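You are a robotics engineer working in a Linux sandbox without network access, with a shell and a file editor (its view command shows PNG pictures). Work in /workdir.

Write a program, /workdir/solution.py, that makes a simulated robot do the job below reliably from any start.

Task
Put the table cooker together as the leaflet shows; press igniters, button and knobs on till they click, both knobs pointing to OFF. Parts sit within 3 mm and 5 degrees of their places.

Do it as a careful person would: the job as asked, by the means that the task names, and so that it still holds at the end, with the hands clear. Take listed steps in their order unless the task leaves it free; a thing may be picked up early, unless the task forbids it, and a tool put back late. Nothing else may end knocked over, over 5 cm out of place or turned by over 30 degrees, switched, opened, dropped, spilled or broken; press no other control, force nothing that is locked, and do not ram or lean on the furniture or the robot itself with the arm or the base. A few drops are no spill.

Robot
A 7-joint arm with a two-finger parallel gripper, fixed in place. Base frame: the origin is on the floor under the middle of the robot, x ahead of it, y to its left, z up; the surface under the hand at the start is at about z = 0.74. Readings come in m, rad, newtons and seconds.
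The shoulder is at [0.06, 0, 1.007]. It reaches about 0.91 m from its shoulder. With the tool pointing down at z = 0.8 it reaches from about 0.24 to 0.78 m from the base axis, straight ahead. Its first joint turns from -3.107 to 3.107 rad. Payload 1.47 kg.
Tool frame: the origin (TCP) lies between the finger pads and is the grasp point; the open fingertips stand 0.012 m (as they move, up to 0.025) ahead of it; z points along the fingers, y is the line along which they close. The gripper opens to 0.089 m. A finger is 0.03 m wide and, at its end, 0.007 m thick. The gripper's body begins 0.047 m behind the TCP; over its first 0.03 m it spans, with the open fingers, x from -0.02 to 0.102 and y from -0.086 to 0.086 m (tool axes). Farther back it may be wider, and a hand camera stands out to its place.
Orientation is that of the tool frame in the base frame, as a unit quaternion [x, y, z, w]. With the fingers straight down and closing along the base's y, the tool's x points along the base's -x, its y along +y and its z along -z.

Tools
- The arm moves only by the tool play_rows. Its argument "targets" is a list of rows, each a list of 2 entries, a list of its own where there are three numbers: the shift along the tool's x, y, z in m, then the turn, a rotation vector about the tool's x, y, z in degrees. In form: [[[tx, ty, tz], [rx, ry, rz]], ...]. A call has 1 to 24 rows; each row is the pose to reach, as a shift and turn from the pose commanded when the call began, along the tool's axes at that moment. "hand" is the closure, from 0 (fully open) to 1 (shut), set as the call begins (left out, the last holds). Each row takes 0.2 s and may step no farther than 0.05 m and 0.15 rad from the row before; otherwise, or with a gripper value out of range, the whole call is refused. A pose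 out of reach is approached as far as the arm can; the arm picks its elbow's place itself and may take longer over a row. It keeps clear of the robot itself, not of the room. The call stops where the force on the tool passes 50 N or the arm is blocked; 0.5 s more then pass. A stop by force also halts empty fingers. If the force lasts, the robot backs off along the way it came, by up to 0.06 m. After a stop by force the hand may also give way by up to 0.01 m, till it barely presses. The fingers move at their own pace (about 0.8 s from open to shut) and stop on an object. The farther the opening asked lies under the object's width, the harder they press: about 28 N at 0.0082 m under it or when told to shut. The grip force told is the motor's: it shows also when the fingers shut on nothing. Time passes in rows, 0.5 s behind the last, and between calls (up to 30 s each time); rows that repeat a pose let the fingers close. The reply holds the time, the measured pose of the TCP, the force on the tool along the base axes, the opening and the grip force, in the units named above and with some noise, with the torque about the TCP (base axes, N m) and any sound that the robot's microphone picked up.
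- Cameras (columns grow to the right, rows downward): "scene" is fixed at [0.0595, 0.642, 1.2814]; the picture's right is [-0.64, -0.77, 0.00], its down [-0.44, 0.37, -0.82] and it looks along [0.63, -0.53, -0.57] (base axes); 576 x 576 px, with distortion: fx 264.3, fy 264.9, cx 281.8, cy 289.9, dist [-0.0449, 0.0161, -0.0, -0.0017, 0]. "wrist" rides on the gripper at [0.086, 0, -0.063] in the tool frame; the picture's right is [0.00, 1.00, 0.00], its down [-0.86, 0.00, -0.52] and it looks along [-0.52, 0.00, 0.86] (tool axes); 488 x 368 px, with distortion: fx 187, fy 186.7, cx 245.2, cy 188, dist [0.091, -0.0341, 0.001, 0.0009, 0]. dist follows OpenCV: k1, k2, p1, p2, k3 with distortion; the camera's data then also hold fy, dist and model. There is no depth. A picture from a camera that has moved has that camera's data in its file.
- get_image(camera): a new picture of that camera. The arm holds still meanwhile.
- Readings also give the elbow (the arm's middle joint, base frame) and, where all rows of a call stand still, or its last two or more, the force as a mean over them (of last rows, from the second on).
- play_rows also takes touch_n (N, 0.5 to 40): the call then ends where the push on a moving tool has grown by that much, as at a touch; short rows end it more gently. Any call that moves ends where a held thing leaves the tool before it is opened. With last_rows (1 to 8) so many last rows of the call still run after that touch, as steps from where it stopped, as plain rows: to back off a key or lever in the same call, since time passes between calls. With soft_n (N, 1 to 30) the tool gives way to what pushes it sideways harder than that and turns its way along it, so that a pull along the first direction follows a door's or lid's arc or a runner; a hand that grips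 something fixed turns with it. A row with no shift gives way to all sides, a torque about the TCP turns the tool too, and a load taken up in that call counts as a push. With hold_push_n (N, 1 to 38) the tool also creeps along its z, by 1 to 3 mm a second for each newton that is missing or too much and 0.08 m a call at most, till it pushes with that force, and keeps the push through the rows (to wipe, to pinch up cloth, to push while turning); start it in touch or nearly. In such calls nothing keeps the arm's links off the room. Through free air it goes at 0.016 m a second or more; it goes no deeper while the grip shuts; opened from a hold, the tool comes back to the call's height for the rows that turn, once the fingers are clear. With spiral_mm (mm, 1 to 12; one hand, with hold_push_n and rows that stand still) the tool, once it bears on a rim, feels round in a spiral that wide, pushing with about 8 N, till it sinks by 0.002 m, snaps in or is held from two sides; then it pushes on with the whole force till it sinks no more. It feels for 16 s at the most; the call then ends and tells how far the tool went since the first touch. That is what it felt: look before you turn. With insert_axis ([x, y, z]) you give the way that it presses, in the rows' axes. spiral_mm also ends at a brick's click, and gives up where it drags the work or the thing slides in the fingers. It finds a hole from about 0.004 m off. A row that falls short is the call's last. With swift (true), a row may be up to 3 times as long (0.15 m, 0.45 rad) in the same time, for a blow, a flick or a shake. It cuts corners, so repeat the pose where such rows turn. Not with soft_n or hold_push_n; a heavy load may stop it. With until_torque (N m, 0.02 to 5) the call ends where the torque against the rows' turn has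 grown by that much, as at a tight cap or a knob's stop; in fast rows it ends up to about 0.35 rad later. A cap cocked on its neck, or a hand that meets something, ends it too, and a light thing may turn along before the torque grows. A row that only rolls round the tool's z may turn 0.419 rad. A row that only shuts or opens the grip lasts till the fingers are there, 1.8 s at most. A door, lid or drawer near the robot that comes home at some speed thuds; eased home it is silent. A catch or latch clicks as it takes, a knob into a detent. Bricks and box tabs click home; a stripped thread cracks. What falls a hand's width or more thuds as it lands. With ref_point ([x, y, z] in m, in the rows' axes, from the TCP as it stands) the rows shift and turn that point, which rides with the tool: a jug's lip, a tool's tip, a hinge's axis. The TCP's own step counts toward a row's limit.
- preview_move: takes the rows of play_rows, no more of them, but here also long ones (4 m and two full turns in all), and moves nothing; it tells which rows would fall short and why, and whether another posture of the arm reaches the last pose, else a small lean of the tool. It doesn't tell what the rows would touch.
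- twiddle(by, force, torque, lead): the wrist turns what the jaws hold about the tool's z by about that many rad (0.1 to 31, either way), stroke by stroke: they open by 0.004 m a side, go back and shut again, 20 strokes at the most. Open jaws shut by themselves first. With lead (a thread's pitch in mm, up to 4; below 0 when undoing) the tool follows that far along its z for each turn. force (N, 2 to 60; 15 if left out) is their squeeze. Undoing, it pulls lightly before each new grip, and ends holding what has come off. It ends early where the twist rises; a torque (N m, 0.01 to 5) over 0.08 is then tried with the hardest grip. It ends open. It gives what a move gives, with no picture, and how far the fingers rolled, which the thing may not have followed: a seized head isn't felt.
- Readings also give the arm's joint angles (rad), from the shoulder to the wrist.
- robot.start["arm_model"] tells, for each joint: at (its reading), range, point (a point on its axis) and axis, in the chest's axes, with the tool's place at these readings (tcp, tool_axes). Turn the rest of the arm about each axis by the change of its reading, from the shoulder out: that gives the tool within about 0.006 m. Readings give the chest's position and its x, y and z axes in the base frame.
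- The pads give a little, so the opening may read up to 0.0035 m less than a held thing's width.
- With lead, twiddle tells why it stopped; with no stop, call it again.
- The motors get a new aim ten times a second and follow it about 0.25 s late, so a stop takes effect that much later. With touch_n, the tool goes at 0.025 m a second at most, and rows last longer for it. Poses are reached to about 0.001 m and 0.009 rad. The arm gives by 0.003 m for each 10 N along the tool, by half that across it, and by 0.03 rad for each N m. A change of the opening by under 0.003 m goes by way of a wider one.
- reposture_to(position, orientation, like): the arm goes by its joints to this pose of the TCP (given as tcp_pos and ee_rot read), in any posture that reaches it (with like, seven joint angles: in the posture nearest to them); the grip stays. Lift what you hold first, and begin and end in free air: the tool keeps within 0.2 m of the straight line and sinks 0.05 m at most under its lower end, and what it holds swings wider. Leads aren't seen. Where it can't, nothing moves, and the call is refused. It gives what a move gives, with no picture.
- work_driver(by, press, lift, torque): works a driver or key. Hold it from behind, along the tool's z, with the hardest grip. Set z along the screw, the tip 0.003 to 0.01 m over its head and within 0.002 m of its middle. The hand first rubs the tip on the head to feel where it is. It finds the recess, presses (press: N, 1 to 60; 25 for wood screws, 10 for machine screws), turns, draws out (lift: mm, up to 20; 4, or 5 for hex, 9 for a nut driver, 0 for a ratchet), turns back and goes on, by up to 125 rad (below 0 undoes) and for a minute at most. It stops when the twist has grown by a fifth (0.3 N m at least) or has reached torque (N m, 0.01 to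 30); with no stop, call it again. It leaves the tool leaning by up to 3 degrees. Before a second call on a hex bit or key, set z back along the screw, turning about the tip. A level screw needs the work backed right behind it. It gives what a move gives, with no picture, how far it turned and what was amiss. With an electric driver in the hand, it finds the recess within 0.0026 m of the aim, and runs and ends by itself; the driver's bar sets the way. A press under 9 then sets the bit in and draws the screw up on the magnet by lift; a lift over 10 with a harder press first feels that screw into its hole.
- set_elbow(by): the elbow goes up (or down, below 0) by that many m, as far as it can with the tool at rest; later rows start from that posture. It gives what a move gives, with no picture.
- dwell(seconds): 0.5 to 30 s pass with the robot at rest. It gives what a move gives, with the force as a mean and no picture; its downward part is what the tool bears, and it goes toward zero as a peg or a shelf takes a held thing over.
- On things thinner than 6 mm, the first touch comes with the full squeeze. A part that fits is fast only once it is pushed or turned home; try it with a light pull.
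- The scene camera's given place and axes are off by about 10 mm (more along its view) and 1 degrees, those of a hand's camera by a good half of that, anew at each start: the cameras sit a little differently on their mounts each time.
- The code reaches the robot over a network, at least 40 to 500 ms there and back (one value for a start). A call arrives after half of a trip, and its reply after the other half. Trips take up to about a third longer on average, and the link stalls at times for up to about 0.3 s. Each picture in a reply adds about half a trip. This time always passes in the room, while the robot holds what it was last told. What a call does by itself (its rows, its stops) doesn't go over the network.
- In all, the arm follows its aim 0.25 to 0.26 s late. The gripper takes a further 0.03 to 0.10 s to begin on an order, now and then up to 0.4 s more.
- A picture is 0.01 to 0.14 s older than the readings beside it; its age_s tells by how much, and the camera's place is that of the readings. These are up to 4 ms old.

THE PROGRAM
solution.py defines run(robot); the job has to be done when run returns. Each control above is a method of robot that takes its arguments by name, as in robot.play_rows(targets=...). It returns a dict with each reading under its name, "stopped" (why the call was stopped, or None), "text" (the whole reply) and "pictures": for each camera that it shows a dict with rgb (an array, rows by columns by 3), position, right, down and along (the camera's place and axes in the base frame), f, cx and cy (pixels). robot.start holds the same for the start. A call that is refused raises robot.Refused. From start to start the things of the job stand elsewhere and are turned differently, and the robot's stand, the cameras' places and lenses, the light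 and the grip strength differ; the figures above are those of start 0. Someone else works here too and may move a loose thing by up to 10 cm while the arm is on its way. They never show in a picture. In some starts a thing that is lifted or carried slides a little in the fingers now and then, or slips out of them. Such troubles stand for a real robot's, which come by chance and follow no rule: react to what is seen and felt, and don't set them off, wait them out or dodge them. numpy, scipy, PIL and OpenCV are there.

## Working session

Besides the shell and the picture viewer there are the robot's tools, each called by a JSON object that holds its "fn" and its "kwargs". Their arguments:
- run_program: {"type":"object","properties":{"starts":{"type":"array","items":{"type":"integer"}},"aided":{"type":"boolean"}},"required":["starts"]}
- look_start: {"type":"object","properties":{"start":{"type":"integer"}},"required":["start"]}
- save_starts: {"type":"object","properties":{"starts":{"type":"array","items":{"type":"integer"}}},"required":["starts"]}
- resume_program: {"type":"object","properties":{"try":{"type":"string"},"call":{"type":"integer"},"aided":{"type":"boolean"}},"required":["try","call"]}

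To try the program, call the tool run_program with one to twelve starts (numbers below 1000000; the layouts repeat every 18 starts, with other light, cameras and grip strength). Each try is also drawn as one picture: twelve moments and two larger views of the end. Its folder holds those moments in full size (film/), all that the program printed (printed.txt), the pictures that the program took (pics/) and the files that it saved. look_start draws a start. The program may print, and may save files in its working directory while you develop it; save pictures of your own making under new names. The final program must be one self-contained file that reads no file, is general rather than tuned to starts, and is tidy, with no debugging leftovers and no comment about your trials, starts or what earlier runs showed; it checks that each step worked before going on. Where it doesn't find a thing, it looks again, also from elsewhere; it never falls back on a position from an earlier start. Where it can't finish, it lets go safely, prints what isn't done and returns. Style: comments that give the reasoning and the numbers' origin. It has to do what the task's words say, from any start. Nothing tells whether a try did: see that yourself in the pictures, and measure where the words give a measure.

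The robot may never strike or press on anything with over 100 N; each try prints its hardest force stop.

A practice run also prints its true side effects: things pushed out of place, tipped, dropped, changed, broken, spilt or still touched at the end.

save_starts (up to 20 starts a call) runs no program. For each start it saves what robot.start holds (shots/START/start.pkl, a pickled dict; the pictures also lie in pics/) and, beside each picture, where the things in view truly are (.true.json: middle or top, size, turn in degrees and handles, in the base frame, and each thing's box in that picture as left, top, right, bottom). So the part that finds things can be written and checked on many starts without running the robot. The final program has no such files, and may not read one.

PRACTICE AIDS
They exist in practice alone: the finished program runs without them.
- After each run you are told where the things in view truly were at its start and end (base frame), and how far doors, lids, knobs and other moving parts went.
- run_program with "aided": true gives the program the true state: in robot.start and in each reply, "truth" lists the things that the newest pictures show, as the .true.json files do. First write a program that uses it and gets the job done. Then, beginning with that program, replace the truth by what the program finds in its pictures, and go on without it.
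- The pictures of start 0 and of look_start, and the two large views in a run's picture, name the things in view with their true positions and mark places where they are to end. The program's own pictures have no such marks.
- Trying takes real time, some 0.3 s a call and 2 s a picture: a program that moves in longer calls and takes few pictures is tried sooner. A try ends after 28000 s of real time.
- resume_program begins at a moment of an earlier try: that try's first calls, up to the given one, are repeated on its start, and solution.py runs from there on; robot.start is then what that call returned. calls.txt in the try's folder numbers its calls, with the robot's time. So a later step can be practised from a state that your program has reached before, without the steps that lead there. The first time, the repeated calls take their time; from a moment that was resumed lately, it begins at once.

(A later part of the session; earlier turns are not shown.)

```bash
cd /workdir; cat > solution.py <<'EOF'
import numpy as np, pickle
from scipy.spatial.transform import Rotation as Ro, Slerp

def run(robot):
    st = {'r': robot.start}
    def go(p, R, hand=None):
        r = st['r']
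        p0 = np.array(r['tcp_pos']); R0 = Ro.from_quat(r['ee_rot'])
        d = R0.inv().apply(np.array(p)-p0); w = (R0.inv()*R).as_rotvec()
        n = int(max(1, np.ceil(np.linalg.norm(d)/0.045), np.ceil(np.linalg.norm(w)/0.14)))
        rows = [[list(d*k/n), list(np.degrees(w*k/n))] for k in range(1, n+1)]
        kw = {} if hand is None else {'hand': hand}
        st['r'] = robot.play_rows(targets=rows, **kw)
        print(st['r']['text'], list(st['r'].keys()), list(st['r']['pictures'].keys()))
    down = Ro.from_quat([0,1,0,0])
    pics = []
    def snap():
        r = robot.get_image(camera='wrist'); print(r['text'], list(r.keys()))
        pics.append(r)
    cx, cy = 0.455, 0.034
    R = Ro.from_euler('y', -25, degrees=True)*down
    for z in (0.96, 0.88, 0.80):
        for y in ((0.15,0.05,-0.05,-0.15) if z!=0.88 else (-0.15,-0.05,0.05,0.15)):
            s = np.array([0.65+(z-0.74)*0.58 - y*0.07, 0.045+y, z])
            c = s + 0.15*np.array([-0.83,0,0.56])
            p = c - R.apply([0.086,0,-0.063])
            go(p, R); snap()
    for (x, y, z, tilt) in [(0.05,0.08,0.88,0),(0.05,-0.08,0.88,0),(-0.04,0.08,0.85,0),(-0.04,0.0,0.85,0),(-0.04,-0.08,0.85,0)]:
        go([cx+x, cy+y, z], Ro.from_euler('y', tilt, degrees=True)*down)
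        snap()
    pickle.dump(pics, open('pics.pkl','wb'))
EOF
```

```text
(no output)
```

{"fn": "run_program", "kwargs": {"starts": [1]}}

```text
start 1: the program ran to its end; ended at 32 s after 34 calls; force stops 0; side effects: none; picture: runs/002_start1/film.png
truly, at the start (base frame, m): table cooker middle [0.455, 0.034, 0.774], turned -90.0 degrees; drip ring middle [0.54, 0.399, 0.754], turned -90.0 degrees; large burner body middle [0.505, 0.282, 0.761], turned 83.0 degrees; large flame crown middle [0.671, 0.39, 0.746], turned -124.0 degrees; large flame cap middle [0.417, 0.264, 0.754], turned -90.0 degrees; pan support middle [0.338, 0.464, 0.765], turned -22.0 degrees; drip ring middle [0.622, -0.334, 0.754], turned -125.0 degrees; small burner body middle [0.689, -0.217, 0.753], turned 68.0 degrees; small flame crown middle [0.466, -0.209, 0.754], turned 35.0 degrees; small flame cap middle [0.497, -0.387, 0.754], turned -56.0 degrees; pan support middle [0.328, -0.405, 0.765], turned -82.0 degrees; igniter middle [0.257, 0.171, 0.75], turned -17.0 degrees; gas knob middle [0.264, 0.218, 0.757], turned -130.0 degrees; gas knob middle [0.282, -0.091, 0.751], turned -115.0 degrees; spark button middle [0.298, 0.078, 0.747], turned -173.0 degrees; table cooker leaflet middle [0.745, 0.047, 0.873], turned -86.0 degrees
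truly, at the end (base frame, m): table cooker middle [0.455, 0.034, 0.774], turned -90.0 degrees; drip ring middle [0.54, 0.399, 0.754], turned -90.0 degrees; large burner body middle [0.505, 0.282, 0.761], turned 83.0 degrees; large flame crown middle [0.671, 0.39, 0.746], turned -124.0 degrees; large flame cap middle [0.417, 0.264, 0.754], turned -90.0 degrees; pan support middle [0.338, 0.464, 0.765], turned -22.0 degrees; drip ring middle [0.622, -0.334, 0.754], turned -125.0 degrees; small burner body middle [0.689, -0.217, 0.753], turned 68.0 degrees; small flame crown middle [0.466, -0.209, 0.754], turned 35.0 degrees; small flame cap middle [0.497, -0.387, 0.754], turned -56.0 degrees; pan support middle [0.328, -0.405, 0.765], turned -82.0 degrees; igniter middle [0.257, 0.171, 0.75], turned -17.0 degrees; gas knob middle [0.264, 0.218, 0.757], turned -130.0 degrees; gas knob middle [0.282, -0.091, 0.751], turned -115.0 degrees; spark button middle [0.298, 0.078, 0.747], turned -173.0 degrees; yellow prep board middle [0.445, -0.281, 0.747], turned -90.0 degrees
: [6.109, -0.524]
chest position: [-0.0002, 0.0001, 1.0071]
chest axes: [[1.0, -0.0001, 0.0], [0.0001, 1.0, -0.0001], [0.0, 0.0001, 1.0]] ['stopped', 'text', 'time_s', 'tcp_pos', 'ee_rot', 'ft_force', 'moment', 'width', 'finger_force', 'joint angles', 'elbow', "joints allow a turn about the tool's z of", 'chest position', 'chest axes', 'pictures'] []
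taken ['stopped', 'text', 'taken', 'pictures']
time_s: 28.9
tcp_pos: [0.4147, 0.1124, 0.8475]
ee_rot: [0.002, 1.0, -0.002, 0.002]
ft_force: [0.5, 1.2, 0.2]
moment: [0.03, 0.03, 0.02]
width: 0.0887
finger_force: 0.1
joint angles: [1.618, -0.471, -1.312, 2.529, -0.63, 0.846, -2.353]
elbow: [0.1175, -0.122, 1.2731]
joints allow a turn about the tool's z of: [5.76, -1.047]
chest position: [-0.0001, 0.0001, 1.0071]
chest axes: [[1.0, 0.0, -0.0001], [0.0, 1.0, 0.0], [0.0001, 0.0, 1.0]] ['stopped', 'text', 'time_s', 'tcp_pos', 'ee_rot', 'ft_force', 'moment', 'width', 'finger_force', 'joint angles', 'elbow', "joints allow a turn about the tool's z of", 'chest position', 'chest axes', 'pictures'] []
taken ['stopped', 'text', 'taken', 'pictures']
time_s: 30.5
tcp_pos: [0.4162, 0.0342, 0.8494]
ee_rot: [-0.003, 1.0, 0.001, -0.002]
ft_force: [0.1, 0.4, -0.8]
moment: [0.01, 0.01, 0.01]
width: 0.0887
finger_force: 0.1
joint angles: [1.379, -0.586, -1.285, 2.559, -0.73, 0.918, -2.499]
elbow: [0.0798, -0.1547, 1.2582]
joints allow a turn about the tool's z of: [5.934, -0.698]
chest position: [-0.0002, 0.0001, 1.0071]
chest axes: [[1.0, -0.0001, 0.0], [0.0001, 1.0, 0.0], [0.0, 0.0, 1.0]] ['stopped', 'text', 'time_s', 'tcp_pos', 'ee_rot', 'ft_force', 'moment', 'width', 'finger_force', 'joint angles', 'elbow', "joints allow a turn about the tool's z of", 'chest position', 'chest axes', 'pictures'] []
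taken ['stopped', 'text', 'taken', 'pictures']
time_s: 31.8
tcp_pos: [0.4143, -0.0456, 0.8505]
ee_rot: [0.001, 1.0, 0.003, 0.0]
ft_force: [-0.7, 1.1, 0.3]
moment: [-0.01, 0.01, 0.0]
width: 0.0887
finger_force: 0.2
joint angles: [1.194, -0.681, -1.311, 2.55, -0.815, 0.981, -2.651]
elbow: [0.041, -0.18, 1.2447]
joints allow a turn about the tool's z of: [6.283, -0.524]
chest position: [-0.0002, -0.0, 1.0071]
chest axes: [[1.0, 0.0, 0.0], [0.0, 1.0, 0.0001], [0.0, -0.0001, 1.0]] ['stopped', 'text', 'time_s', 'tcp_pos', 'ee_rot', 'ft_force', 'moment', 'width', 'finger_force', 'joint angles', 'elbow', "joints allow a turn about the tool's z of", 'chest position', 'chest axes', 'pictures'] []
taken ['stopped', 'text', 'taken', 'pictures']
```

```bash
cd /workdir; ls runs/002_start1 runs/002_start1/pics | head -60; cat runs/002_start1/calls.txt | head -5; head -30 runs/002_start1/printed.txt; python3 -c "
import pickle, cv2, numpy as np
P=pickle.load(open('runs/002_start1/pics.pkl','rb'))
print(P[0]['taken'])
I=[p['pictures']['wrist']['rgb'][::-1,::-1,::-1] for p in P]
cv2.imwrite('view/l.png',np.vstack([np.hstack(I[0:4]),np.hstack(I[4:8][::-1]),np.hstack(I[8:12])]))
"
```

```text
runs/002_start1:
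calls.txt
film
film.png
pics
pics.pkl
printed.txt
solution.py

runs/002_start1/pics:
000_scene.json
000_scene.png
000_wrist.json
000_wrist.png
002_wrist.json
002_wrist.png
004_wrist.json
004_wrist.png
007_wrist.json
007_wrist.png
009_wrist.json
009_wrist.png
011_wrist.json
011_wrist.png
014_wrist.json
014_wrist.png
016_wrist.json
016_wrist.png
018_wrist.json
018_wrist.png
021_wrist.json
021_wrist.png
023_wrist.json
023_wrist.png
025_wrist.json
025_wrist.png
027_wrist.json
027_wrist.png
030_wrist.json
030_wrist.png
032_wrist.json
032_wrist.png
035_wrist.json
035_wrist.png
037_wrist.json
037_wrist.png
039_wrist.json
039_wrist.png
1 2.2 s play_rows
2 2.4 s get_image
3 4.5 s play_rows
4 4.7 s get_image
5 6.2 s play_rows
time_s: 2.2
tcp_pos: [0.7444, 0.1958, 1.0237]
ee_rot: [-0.001, 0.977, -0.001, 0.215]
ft_force: [0.4, 0.3, -0.3]
moment: [-0.04, 0.05, -0.04]
width: 0.0887
finger_force: 0.0
joint angles: [2.801, -0.785, -2.058, 1.255, -0.969, 1.143, -2.402]
elbow: [0.2862, -0.0301, 1.1966]
joints allow a turn about the tool's z of: [5.585, -0.698]
chest position: [-0.0001, 0.0002, 1.0071]
chest axes: [[1.0, 0.0001, 0.0], [-0.0001, 1.0, 0.0], [0.0, 0.0, 1.0]] ['stopped', 'text', 'time_s', 'tcp_pos', 'ee_rot', 'ft_force', 'moment', 'width', 'finger_force', 'joint angles', 'elbow', "joints allow a turn about the tool's z of", 'chest position', 'chest axes', 'pictures'] []
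taken ['stopped', 'text', 'taken', 'pictures']
time_s: 4.5
tcp_pos: [0.7559, 0.0959, 1.0229]
ee_rot: [0.0, 0.976, 0.002, 0.219]
ft_force: [-0.5, -0.5, -1.1]
moment: [0.02, 0.01, 0.01]
width: 0.0887
finger_force: 0.1
joint angles: [2.567, -0.754, -2.019, 1.354, -0.915, 1.058, -2.543]
elbow: [0.2698, -0.0753, 1.2046]
joints allow a turn about the tool's z of: [5.76, -0.524]
chest position: [-0.0002, 0.0001, 1.0071]
chest axes: [[1.0, 0.0, 0.0], [0.0, 1.0, 0.0], [0.0, 0.0, 1.0]] ['stopped', 'text', 'time_s', 'tcp_pos', 'ee_rot', 'ft_force', 'moment', 'width', 'finger_force', 'joint angles', 'elbow', "joints allow a turn about the tool's z of", 'chest position', 'chest axes', 'pictures'] []
taken ['stopped', 'text', 'taken', 'pictures']
time_s: 6.2
tcp_pos: [0.7611, -0.0051, 1.0229]
ee_rot: [-0.001, 0.976, -0.001, 0.217]
ft_force: [0.2, 0.0, -0.5]
```

View /workdir/view/l.png

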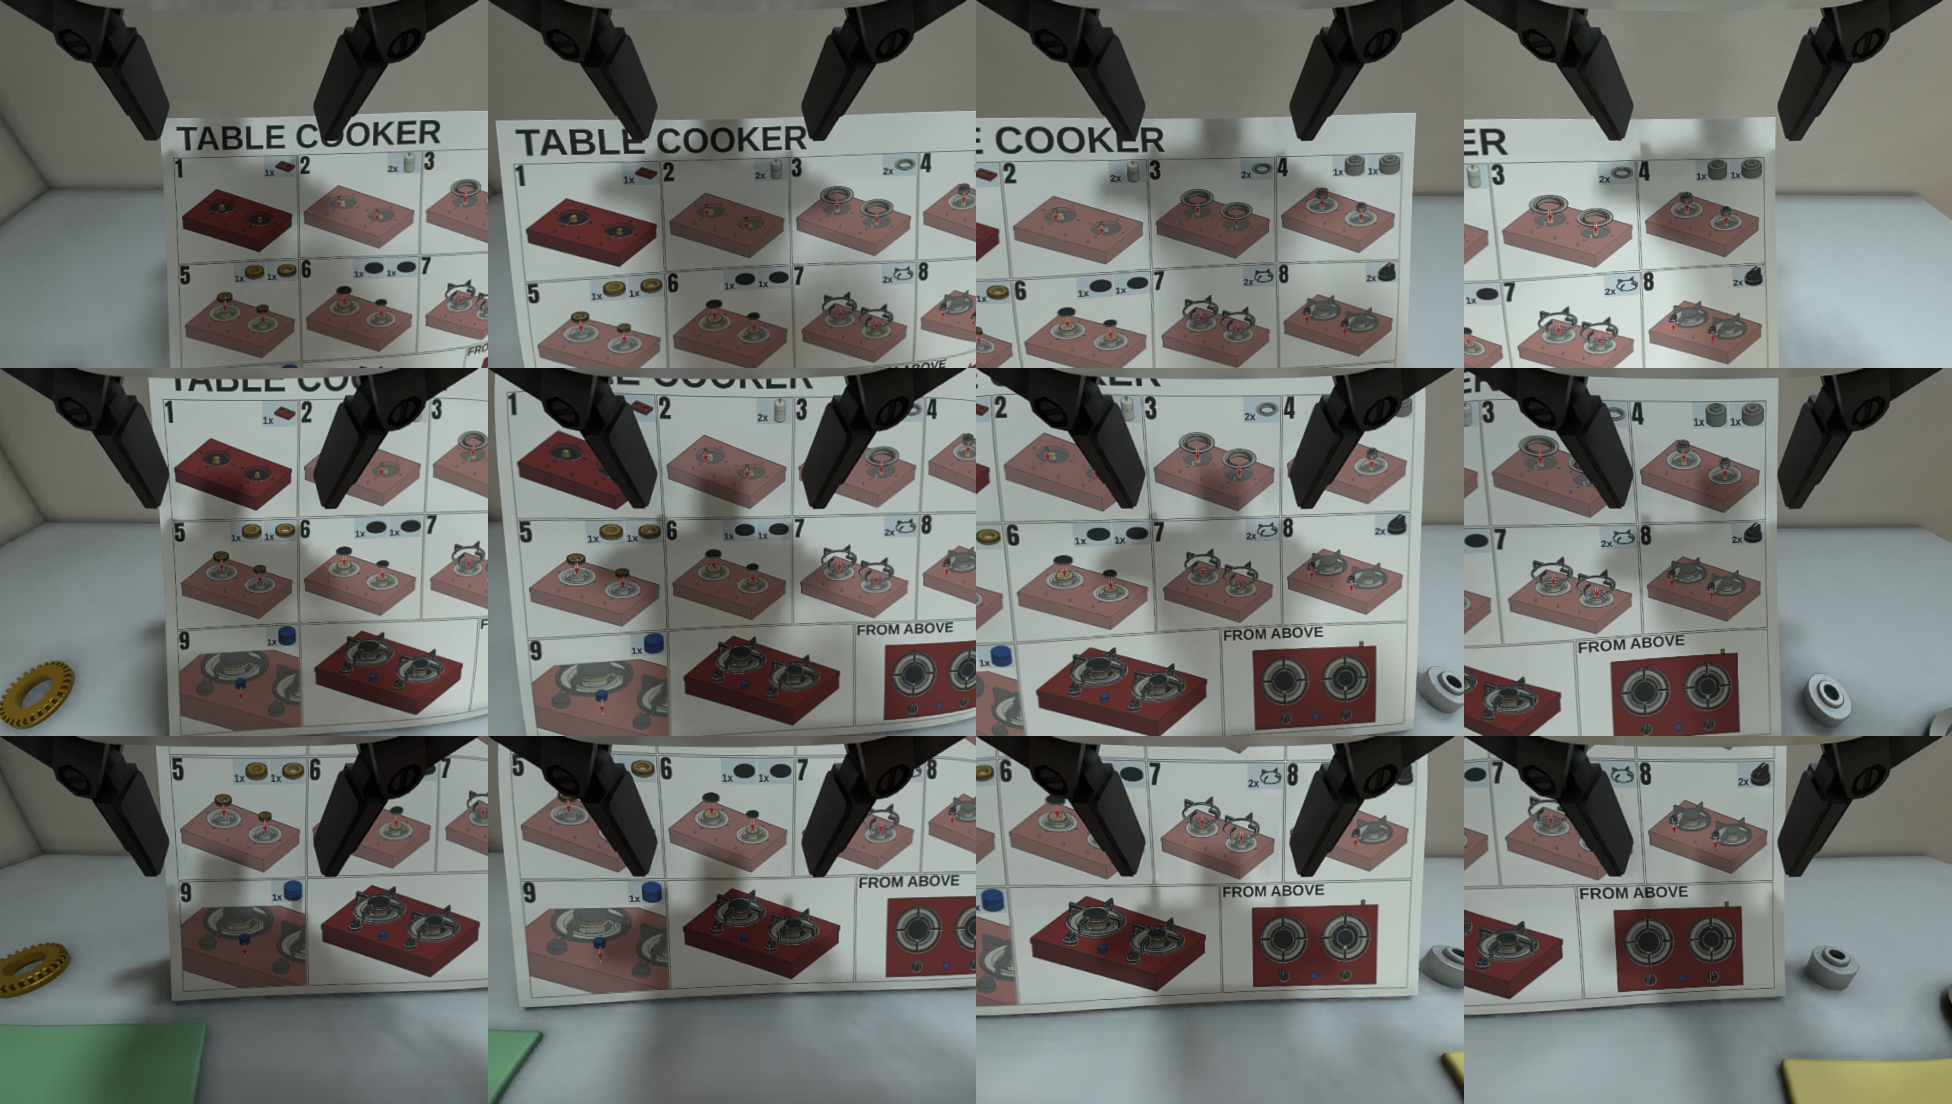

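```bash
cd /workdir; python3 -c "
import pickle, cv2, numpy as np
P=pickle.load(open('runs/002_start1/pics.pkl','rb'))
I=[p['pictures']['wrist']['rgb'][::-1,::-1,::-1] for p in P]
def z(i,x0,y0,x1,y1,s=4,g=1.5): return cv2.resize(np.clip(I[i][y0:y1,x0:x1]*g,0,255).astype('uint8'),None,fx=s,fy=s,interpolation=cv2.INTER_CUBIC)
cv2.imwrite('view/a.png',np.vstack([z(2,20,150,450,270),z(10,20,140,450,260)]))
cv2.imwrite('view/b.png',np.vstack([np.hstack([z(12,0,0,488,368,2),z(13,0,0,488,368,2)]),np.hstack([z(14,0,0,488,368,2),z(16,0,0,488,368,2)])]))
"
```

```text
(no output)
```

View /workdir/view/a.png

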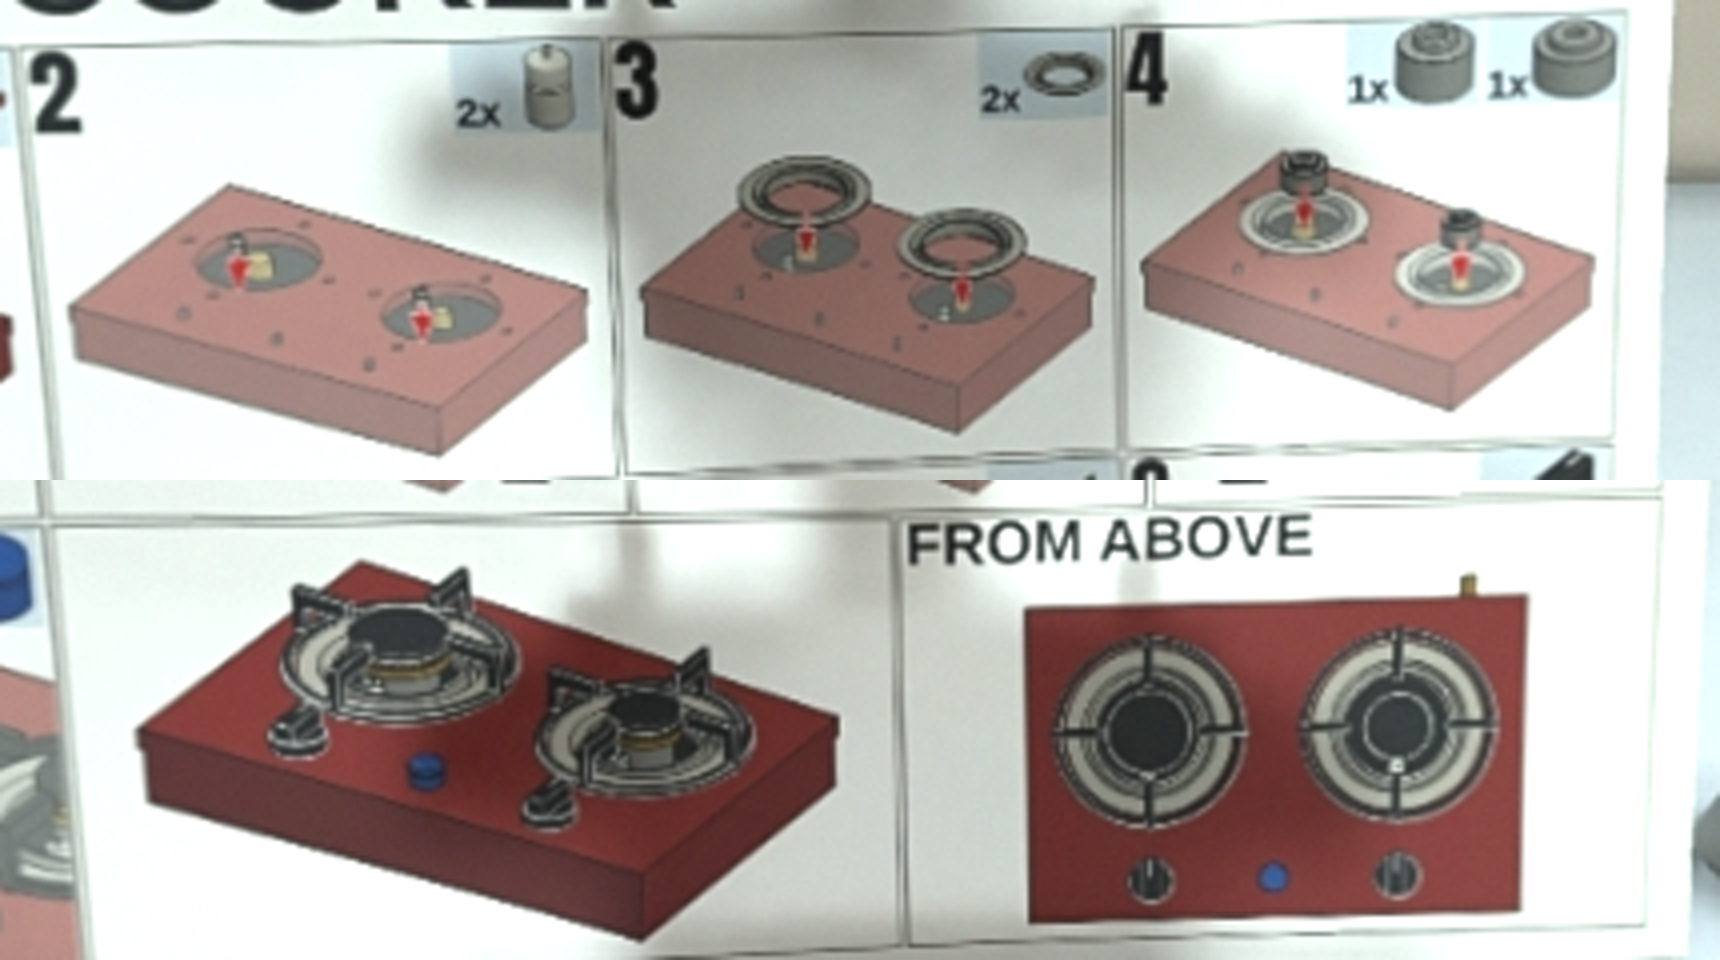

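View /workdir/view/b.png

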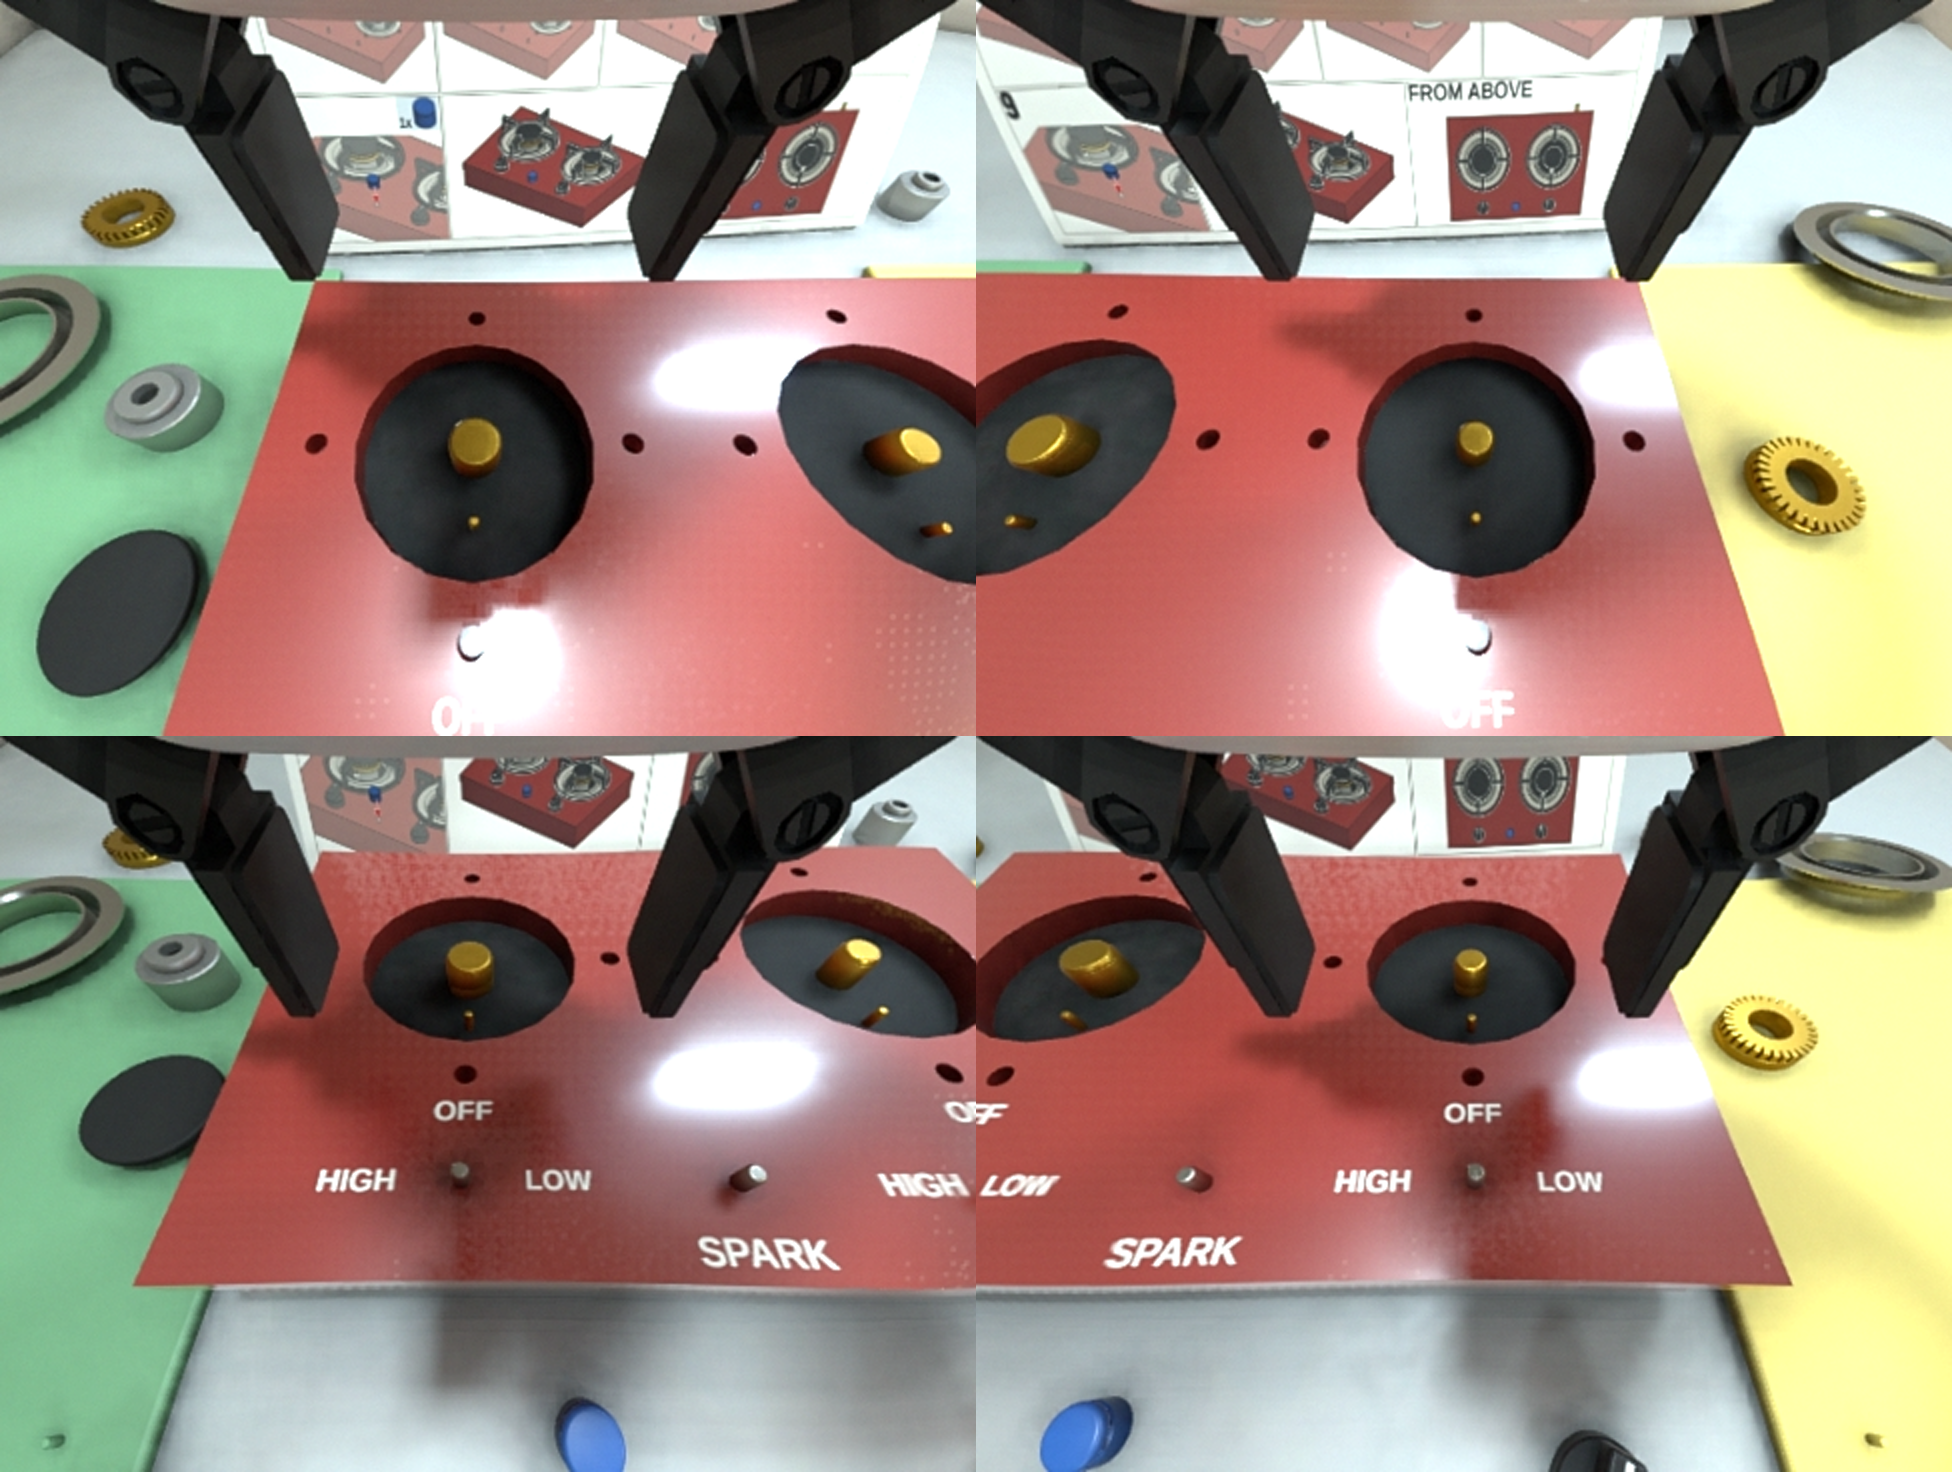

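```bash
mkdir -p /workdir/dev; cd /workdir/dev; cat > lib0.py <<'EOF'
import numpy as np, pickle, cv2
from scipy.spatial.transform import Rotation as Ro

def Rz(a): return Ro.from_rotvec([0,0,a]).as_matrix()
def down(psi, lean=0.0, lean_dir=0.0):
    R = Rz(psi) @ np.diag([1.,-1,-1])
    ax = np.array([np.sin(lean_dir), -np.cos(lean_dir), 0])
    return Ro.from_rotvec(ax*lean).as_matrix() @ R
def yaw_of(R):
    z = R[:,2]; ax = np.cross(z,[0,0,-1.]); s=np.linalg.norm(ax)
    Q = Ro.from_rotvec(ax/s*np.arctan2(s,-z[2])).as_matrix() if s>1e-9 else np.eye(3)
    x = (Q@R)[:,0]
    return np.arctan2(x[1],x[0]), Ro.from_matrix(Q.T).as_rotvec()
def wrap(a): return (a+np.pi)%(2*np.pi)-np.pi
def tip(w): return 0.012+np.sqrt(0.055**2-(0.035465-(0.0889-w)/2)**2)-0.04204
CAM=np.array([0.086,0,-0.063])
class Arm:
    def __init__(s, robot):
        s.robot=robot; s.take(robot.start); s.cp=s.p.copy(); s.cR=s.R.copy(); s.pics=[]; s.verbose=True
    def take(s,r):
        s.r=r; s.p=np.array(r['tcp_pos']); s.R=Ro.from_quat(r['ee_rot']).as_matrix(); s.q=np.array(r['joint angles']); s.w=r['width']
    def show(s,tag=''):
        r=s.r
        extra={k:v for k,v in r.items() if k not in ('text','time_s','tcp_pos','ee_rot','ft_force','moment','width','finger_force','joint angles','elbow',"joints allow a turn about the tool's z of",'chest position','chest axes','pictures','truth') and v is not None}
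        print(tag,'t',r['time_s'],'p',r['tcp_pos'],'err',np.round((s.p-s.cp)*1000,1),np.round(np.degrees(Ro.from_matrix(s.R@s.cR.T).as_rotvec()),1),'F',r['ft_force'],'M',r['moment'],'w',r['width'],r['finger_force'],extra)
    def play(s,poses,tag='',**kw):
        rows=[[list(map(float,s.cR.T@(p-s.cp))), list(map(float,np.degrees(Ro.from_matrix(s.cR.T@R).as_rotvec())))] for p,R in poses]
        s.take(s.robot.play_rows(targets=rows,**kw))
        s.cp,s.cR=np.array(poses[-1][0]),poses[-1][1]
        if s.verbose: s.show(tag)
        if s.r['stopped'] or 'hold_push_n' in kw or np.linalg.norm(s.p-s.cp)>0.006: s.cp=s.p.copy(); 
        if np.linalg.norm(Ro.from_matrix(s.R@s.cR.T).as_rotvec())>0.03: s.cR=s.R.copy()
        return s.r
    def line(s,p,R=None,step=0.04,tag='',rest=0,**kw):
        p=np.array(p,float); R=s.cR if R is None else R
        az0=np.arctan2(s.cp[1],s.cp[0]-0.06); az1=np.arctan2(p[1],p[0]-0.06)
        y0,l0=yaw_of(s.cR); y1,l1=yaw_of(R)
        rel0=wrap(y0-az0)
        if abs(rel0)>2.2: rel0=-np.sign(s.q[6])*abs(rel0) if np.sign(rel0)==-np.sign(s.q[6]) else rel0-2*np.pi*np.sign(rel0)
        rel1=wrap(y1-az1)
        if abs(rel1)>2.9 and abs(rel1-rel0)>5: rel1-=2*np.pi*np.sign(rel1)
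        dy=(az1+rel1)-(az0+rel0)
        if abs(wrap(dy))<0.3: dy=wrap(dy)
        n=int(max(1,np.ceil(np.linalg.norm(p-s.cp)/step),np.ceil((abs(dy)+np.linalg.norm(l1-l0))/0.14)))
        poses=[(s.cp+(p-s.cp)*k/n, Ro.from_rotvec(l0+(l1-l0)*k/n).as_matrix()@down(y0+dy*k/n)) for k in range(1,n+1)]
        poses+= [poses[-1]]*rest
        for i in range(0,len(poses),20):
            r=s.play(poses[i:i+20],tag,**kw)
            if r['stopped']: break
        return r
    def hand(s,w,tag='hand'):
        return s.play([(s.cp,s.cR)],tag,hand=float(np.clip(1-w/0.089,0,1)))
    def snap(s,cam='wrist',tag=''):
        r=s.robot.get_image(camera=cam); P=dict(r['pictures'][cam]); P.update(tag=tag,cam=cam,tcp=s.p.copy(),R=s.R.copy(),w=s.w,truth=r.get('truth')); s.pics.append(P); return P
    def save(s): pickle.dump(s.pics,open('pics.pkl','wb'))
    def look(s,target,psi,dist,elev,tag=''):
        # camera on side psi of the target, at that elevation; tool straight down
        c=np.array(target)+dist*np.array([np.cos(psi)*np.cos(elev),np.sin(psi)*np.cos(elev),np.sin(elev)])
        R=down(psi); s.line(c-R@CAM,R,rest=2,tag=tag); return s.snap(tag=tag)
EOF
cat > e1.py <<'EOF'
def run(robot):
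    a=Arm(robot); D=np.radians
    C=np.array([0.455,0.034,0.80])
    for psi,off,dist,el in [(150,(0,0),0.22,70),(90,(0,0),0.22,70),(0,(0,0),0.22,80),(-90,(0,0),0.22,70),(-150,(0,0),0.22,70),(-150,(0.03,-0.08),0.13,60),(-90,(0.03,-0.08),0.13,50),(0,(0.03,-0.08),0.13,60),(0,(0.03,0.08),0.13,60),(90,(0.03,0.08),0.13,50),(150,(0.03,0.08),0.13,60),(150,(-0.07,0.08),0.13,50),(90,(-0.07,0.0),0.13,50),(-90,(-0.07,0.0),0.13,50)]:
        a.look(C+[off[0],off[1],0],D(psi),dist,D(el),'cooker')
    for psi,lean,ld in [(0,25,0),(90,20,90),(90,20,-90)]:
        R=down(D(psi),D(lean),D(ld)); c=C-0.2*(R@np.array([-0.516,0,0.856])); a.line(c-R@CAM,R,rest=2); a.snap(tag='cooker')
    parts={'lfc':(0.287,0.14,0.746),'ign':(0.357,0.242,0.758),'lbb':(0.447,0.42,0.761),'lfcr':(0.679,0.363,0.746),'sfcr':(0.284,-0.053,0.746),'sb':(0.325,-0.193,0.755),'sfc':(0.417,-0.196,0.754),'gk':(0.528,-0.248,0.759),'ps':(0.383,-0.375,0.769),'dr':(0.606,-0.354,0.754),'sbb':(0.671,-0.247,0.753)}
    for k,p in parts.items():
        az=np.arctan2(p[1],p[0]-0.06); s=np.sign(p[1])
        a.line([a.cp[0],a.cp[1],0.9]); a.line([p[0]-0.03,p[1]+0.02*s,0.9],down(np.pi/2*s))
        if k in('lfc','sfcr'): views=[(np.pi/2,0.13,80),(np.pi/2,0.14,45),(np.pi*0.75,0.14,45)]
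        elif k in ('ps','dr'): views=[(np.pi/2*s,0.14,88),(np.pi/2*s,0.17,45),(np.pi*0.75*s,0.19,40)]
        else: views=[(np.pi/2*s,0.12,85),(np.pi/2*s,0.15,48),(np.pi*0.7*s,0.16,42)]
        if k in('sbb','sfc','gk','sb'): views=[(np.pi/2*s,0.15,65),(np.pi/2*s,0.15,45),(np.pi*0.6*s,0.17,40)]
        for psi,d,e in views: a.look(p,psi,d,D(e),k)
    a.line([a.cp[0],a.cp[1],0.9])
    a.save()
EOF
cat lib0.py e1.py > ../solution.py
```

```text
(no output)
```

{"fn": "run_program", "kwargs": {"starts": [10], "aided": true}}

```text
start 10: the program ran to its end; ended at 202 s after 129 calls; force stops 2, the hardest at 50 N; side effects: none; picture: runs/003_start10/film.png
truly, at the start (base frame, m): table cooker middle [0.455, 0.034, 0.774], turned -90.0 degrees; drip ring middle [0.591, 0.484, 0.753], turned 3.0 degrees; large burner body middle [0.447, 0.42, 0.761], turned 3.0 degrees; large flame crown middle [0.679, 0.363, 0.746], turned -98.0 degrees; large flame cap middle [0.287, 0.14, 0.746], turned -2.0 degrees; pan support middle [0.298, 0.427, 0.765], turned 109.0 degrees; drip ring middle [0.606, -0.354, 0.754], turned 89.0 degrees; small burner body middle [0.671, -0.247, 0.753], turned 13.0 degrees; small flame crown middle [0.284, -0.053, 0.746], turned 156.0 degrees; small flame cap middle [0.417, -0.196, 0.754], turned -90.0 degrees; pan support middle [0.383, -0.375, 0.769], turned -21.0 degrees; igniter middle [0.357, 0.242, 0.758], turned -10.0 degrees; gas knob middle [0.254, 0.222, 0.751], turned -64.0 degrees; gas knob middle [0.528, -0.248, 0.759], turned -66.0 degrees; spark button middle [0.325, -0.193, 0.755], turned -123.0 degrees; yellow prep board middle [0.445, -0.281, 0.747], turned -90.0 degrees
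truly, at the end (base frame, m): table cooker middle [0.455, 0.034, 0.774], turned -90.0 degrees; drip ring middle [0.591, 0.484, 0.753], turned 3.0 degrees; large burner body middle [0.447, 0.42, 0.761], turned 3.0 degrees; large flame crown middle [0.679, 0.363, 0.746], turned -98.0 degrees; large flame cap middle [0.287, 0.14, 0.746], turned -2.0 degrees; pan support middle [0.298, 0.427, 0.765], turned 109.0 degrees; drip ring middle [0.606, -0.354, 0.754], turned 89.0 degrees; small burner body middle [0.671, -0.247, 0.753], turned 13.0 degrees; small flame crown middle [0.284, -0.053, 0.746], turned 156.0 degrees; small flame cap middle [0.417, -0.196, 0.754], turned -90.0 degrees; pan support middle [0.383, -0.375, 0.769], turned -21.0 degrees; gas knob middle [0.254, 0.222, 0.751], turned -64.0 degrees; gas knob middle [0.528, -0.248, 0.759], turned -66.0 degrees; spark button middle [0.325, -0.193, 0.755], turned -123.0 degrees; yellow prep board middle [0.445, -0.281, 0.747], turned -90.0 degrees; table cooker leaflet middle [0.751, 0.06, 0.873], turned -95.0 degrees
262] err [ 1.7 -4.3 -0. ] [-0.2  0.4  0.4] F [-0.4, 0.4, 0.1] M [-0.03, -0.02, 0.01] w 0.0889 0.0 {'mean force': [0.02, -0.38, -0.09], 'stops so far': '2, the hardest at 50 N'}
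ps t 179.9 p [0.3435, -0.419, 0.8292] err [ 2.6 -1.9  1.1] [-0.   0.4  0. ] F [0.3, -0.6, 0.1] M [-0.01, 0.02, 0.03] w 0.0889 0.0 {'mean force': [-0.27, -0.19, -0.28], 'stops so far': '2, the hardest at 50 N'}
 t 181.6 p [0.3441, -0.4187, 0.9008] err [ 3.2 -1.6  0.8] [-0.   0.4  0.1] F [-0.1, 0.2, 0.5] M [-0.02, 0.01, 0.0] w 0.0889 0.2 {'stops so far': '2, the hardest at 50 N'}
 t 183.7 p [0.5791, -0.373, 0.8984] err [ 3.1  1.  -1.6] [-0.2  0.3  0.3] F [-0.6, 0.0, 0.4] M [-0.02, 0.02, -0.01] w 0.0889 0.2 {'stops so far': '2, the hardest at 50 N'}
dr t 185.6 p [0.6076, -0.2719, 0.8298] err [ 1.6  1.  -1.1] [-0.2  0.3  0.2] F [0.3, -0.4, 0.1] M [-0.02, 0.0, 0.0] w 0.0889 0.1 {'mean force': [0.06, 0.11, -0.02], 'stops so far': '2, the hardest at 50 N'}
dr t 187.8 p [0.6079, -0.3886, 0.8099] err [ 1.9 -0.4 -1.3] [-0.2  0.3  0.2] F [-0.5, -0.6, -0.4] M [0.01, 0.01, -0.02] w 0.0889 0.1 {'mean force': [0.03, -0.35, -0.14], 'stops so far': '2, the hardest at 50 N'}
dr t 190.5 p [0.5658, -0.3963, 0.8127] err [ 1.9 -0.2 -0.4] [0.1 0.3 0.4] F [0.0, -0.3, -0.6] M [0.01, 0.01, 0.01] w 0.0889 0.0 {'mean force': [-0.24, -0.06, -0.11], 'stops so far': '2, the hardest at 50 N'}
 t 192.2 p [0.5662, -0.3965, 0.8988] err [ 2.3 -0.4 -1.2] [0.1 0.3 0.4] F [0.6, 0.2, 0.1] M [0.0, -0.02, 0.02] w 0.0889 0.0 {'stops so far': '2, the hardest at 50 N'}
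 t 194.2 p [0.6432, -0.2685, 0.8988] err [ 2.2 -1.5 -1.2] [-0.2  0.3  0.2] F [-0.1, -0.2, 0.2] M [0.08, -0.01, -0.02] w 0.0889 0.2 {'stops so far': '2, the hardest at 50 N'}
sbb t 196.0 p [0.6723, -0.226, 0.8232] err [ 1.3 -1.6 -2.7] [-0.1  0.2 -0. ] F [0.4, -0.6, 0.4] M [-0.01, -0.01, 0.01] w 0.0889 0.0 {'mean force': [0.28, 0.03, -0.07], 'stops so far': '2, the hardest at 50 N'}
sbb t 197.9 p [0.6708, -0.2685, 0.7944] err [-0.2 -1.4 -1.7] [-0.1  0.2 -0. ] F [-0.5, -0.2, 0.2] M [0.04, 0.03, 0.0] w 0.0889 0.0 {'mean force': [0.04, -0.2, -0.23], 'stops so far': '2, the hardest at 50 N'}
sbb t 200.0 p [0.6577, -0.2903, 0.7976] err [ 0.4 -1.2 -1.7] [0.1 0.3 0.2] F [1.6, 0.0, 0.3] M [-0.02, -0.01, -0.03] w 0.0889 0.1 {'mean force': [-0.37, 0.18, -0.04], 'stops so far': '2, the hardest at 50 N'}
 t 201.9 p [0.6601, -0.2886, 0.8981] err [ 2.8  0.5 -1.9] [-0.   0.3  0.2] F [0.6, -0.2, 0.2] M [-0.02, -0.02, -0.03] w 0.0889 0.0 {'stops so far': '2, the hardest at 50 N'}
```

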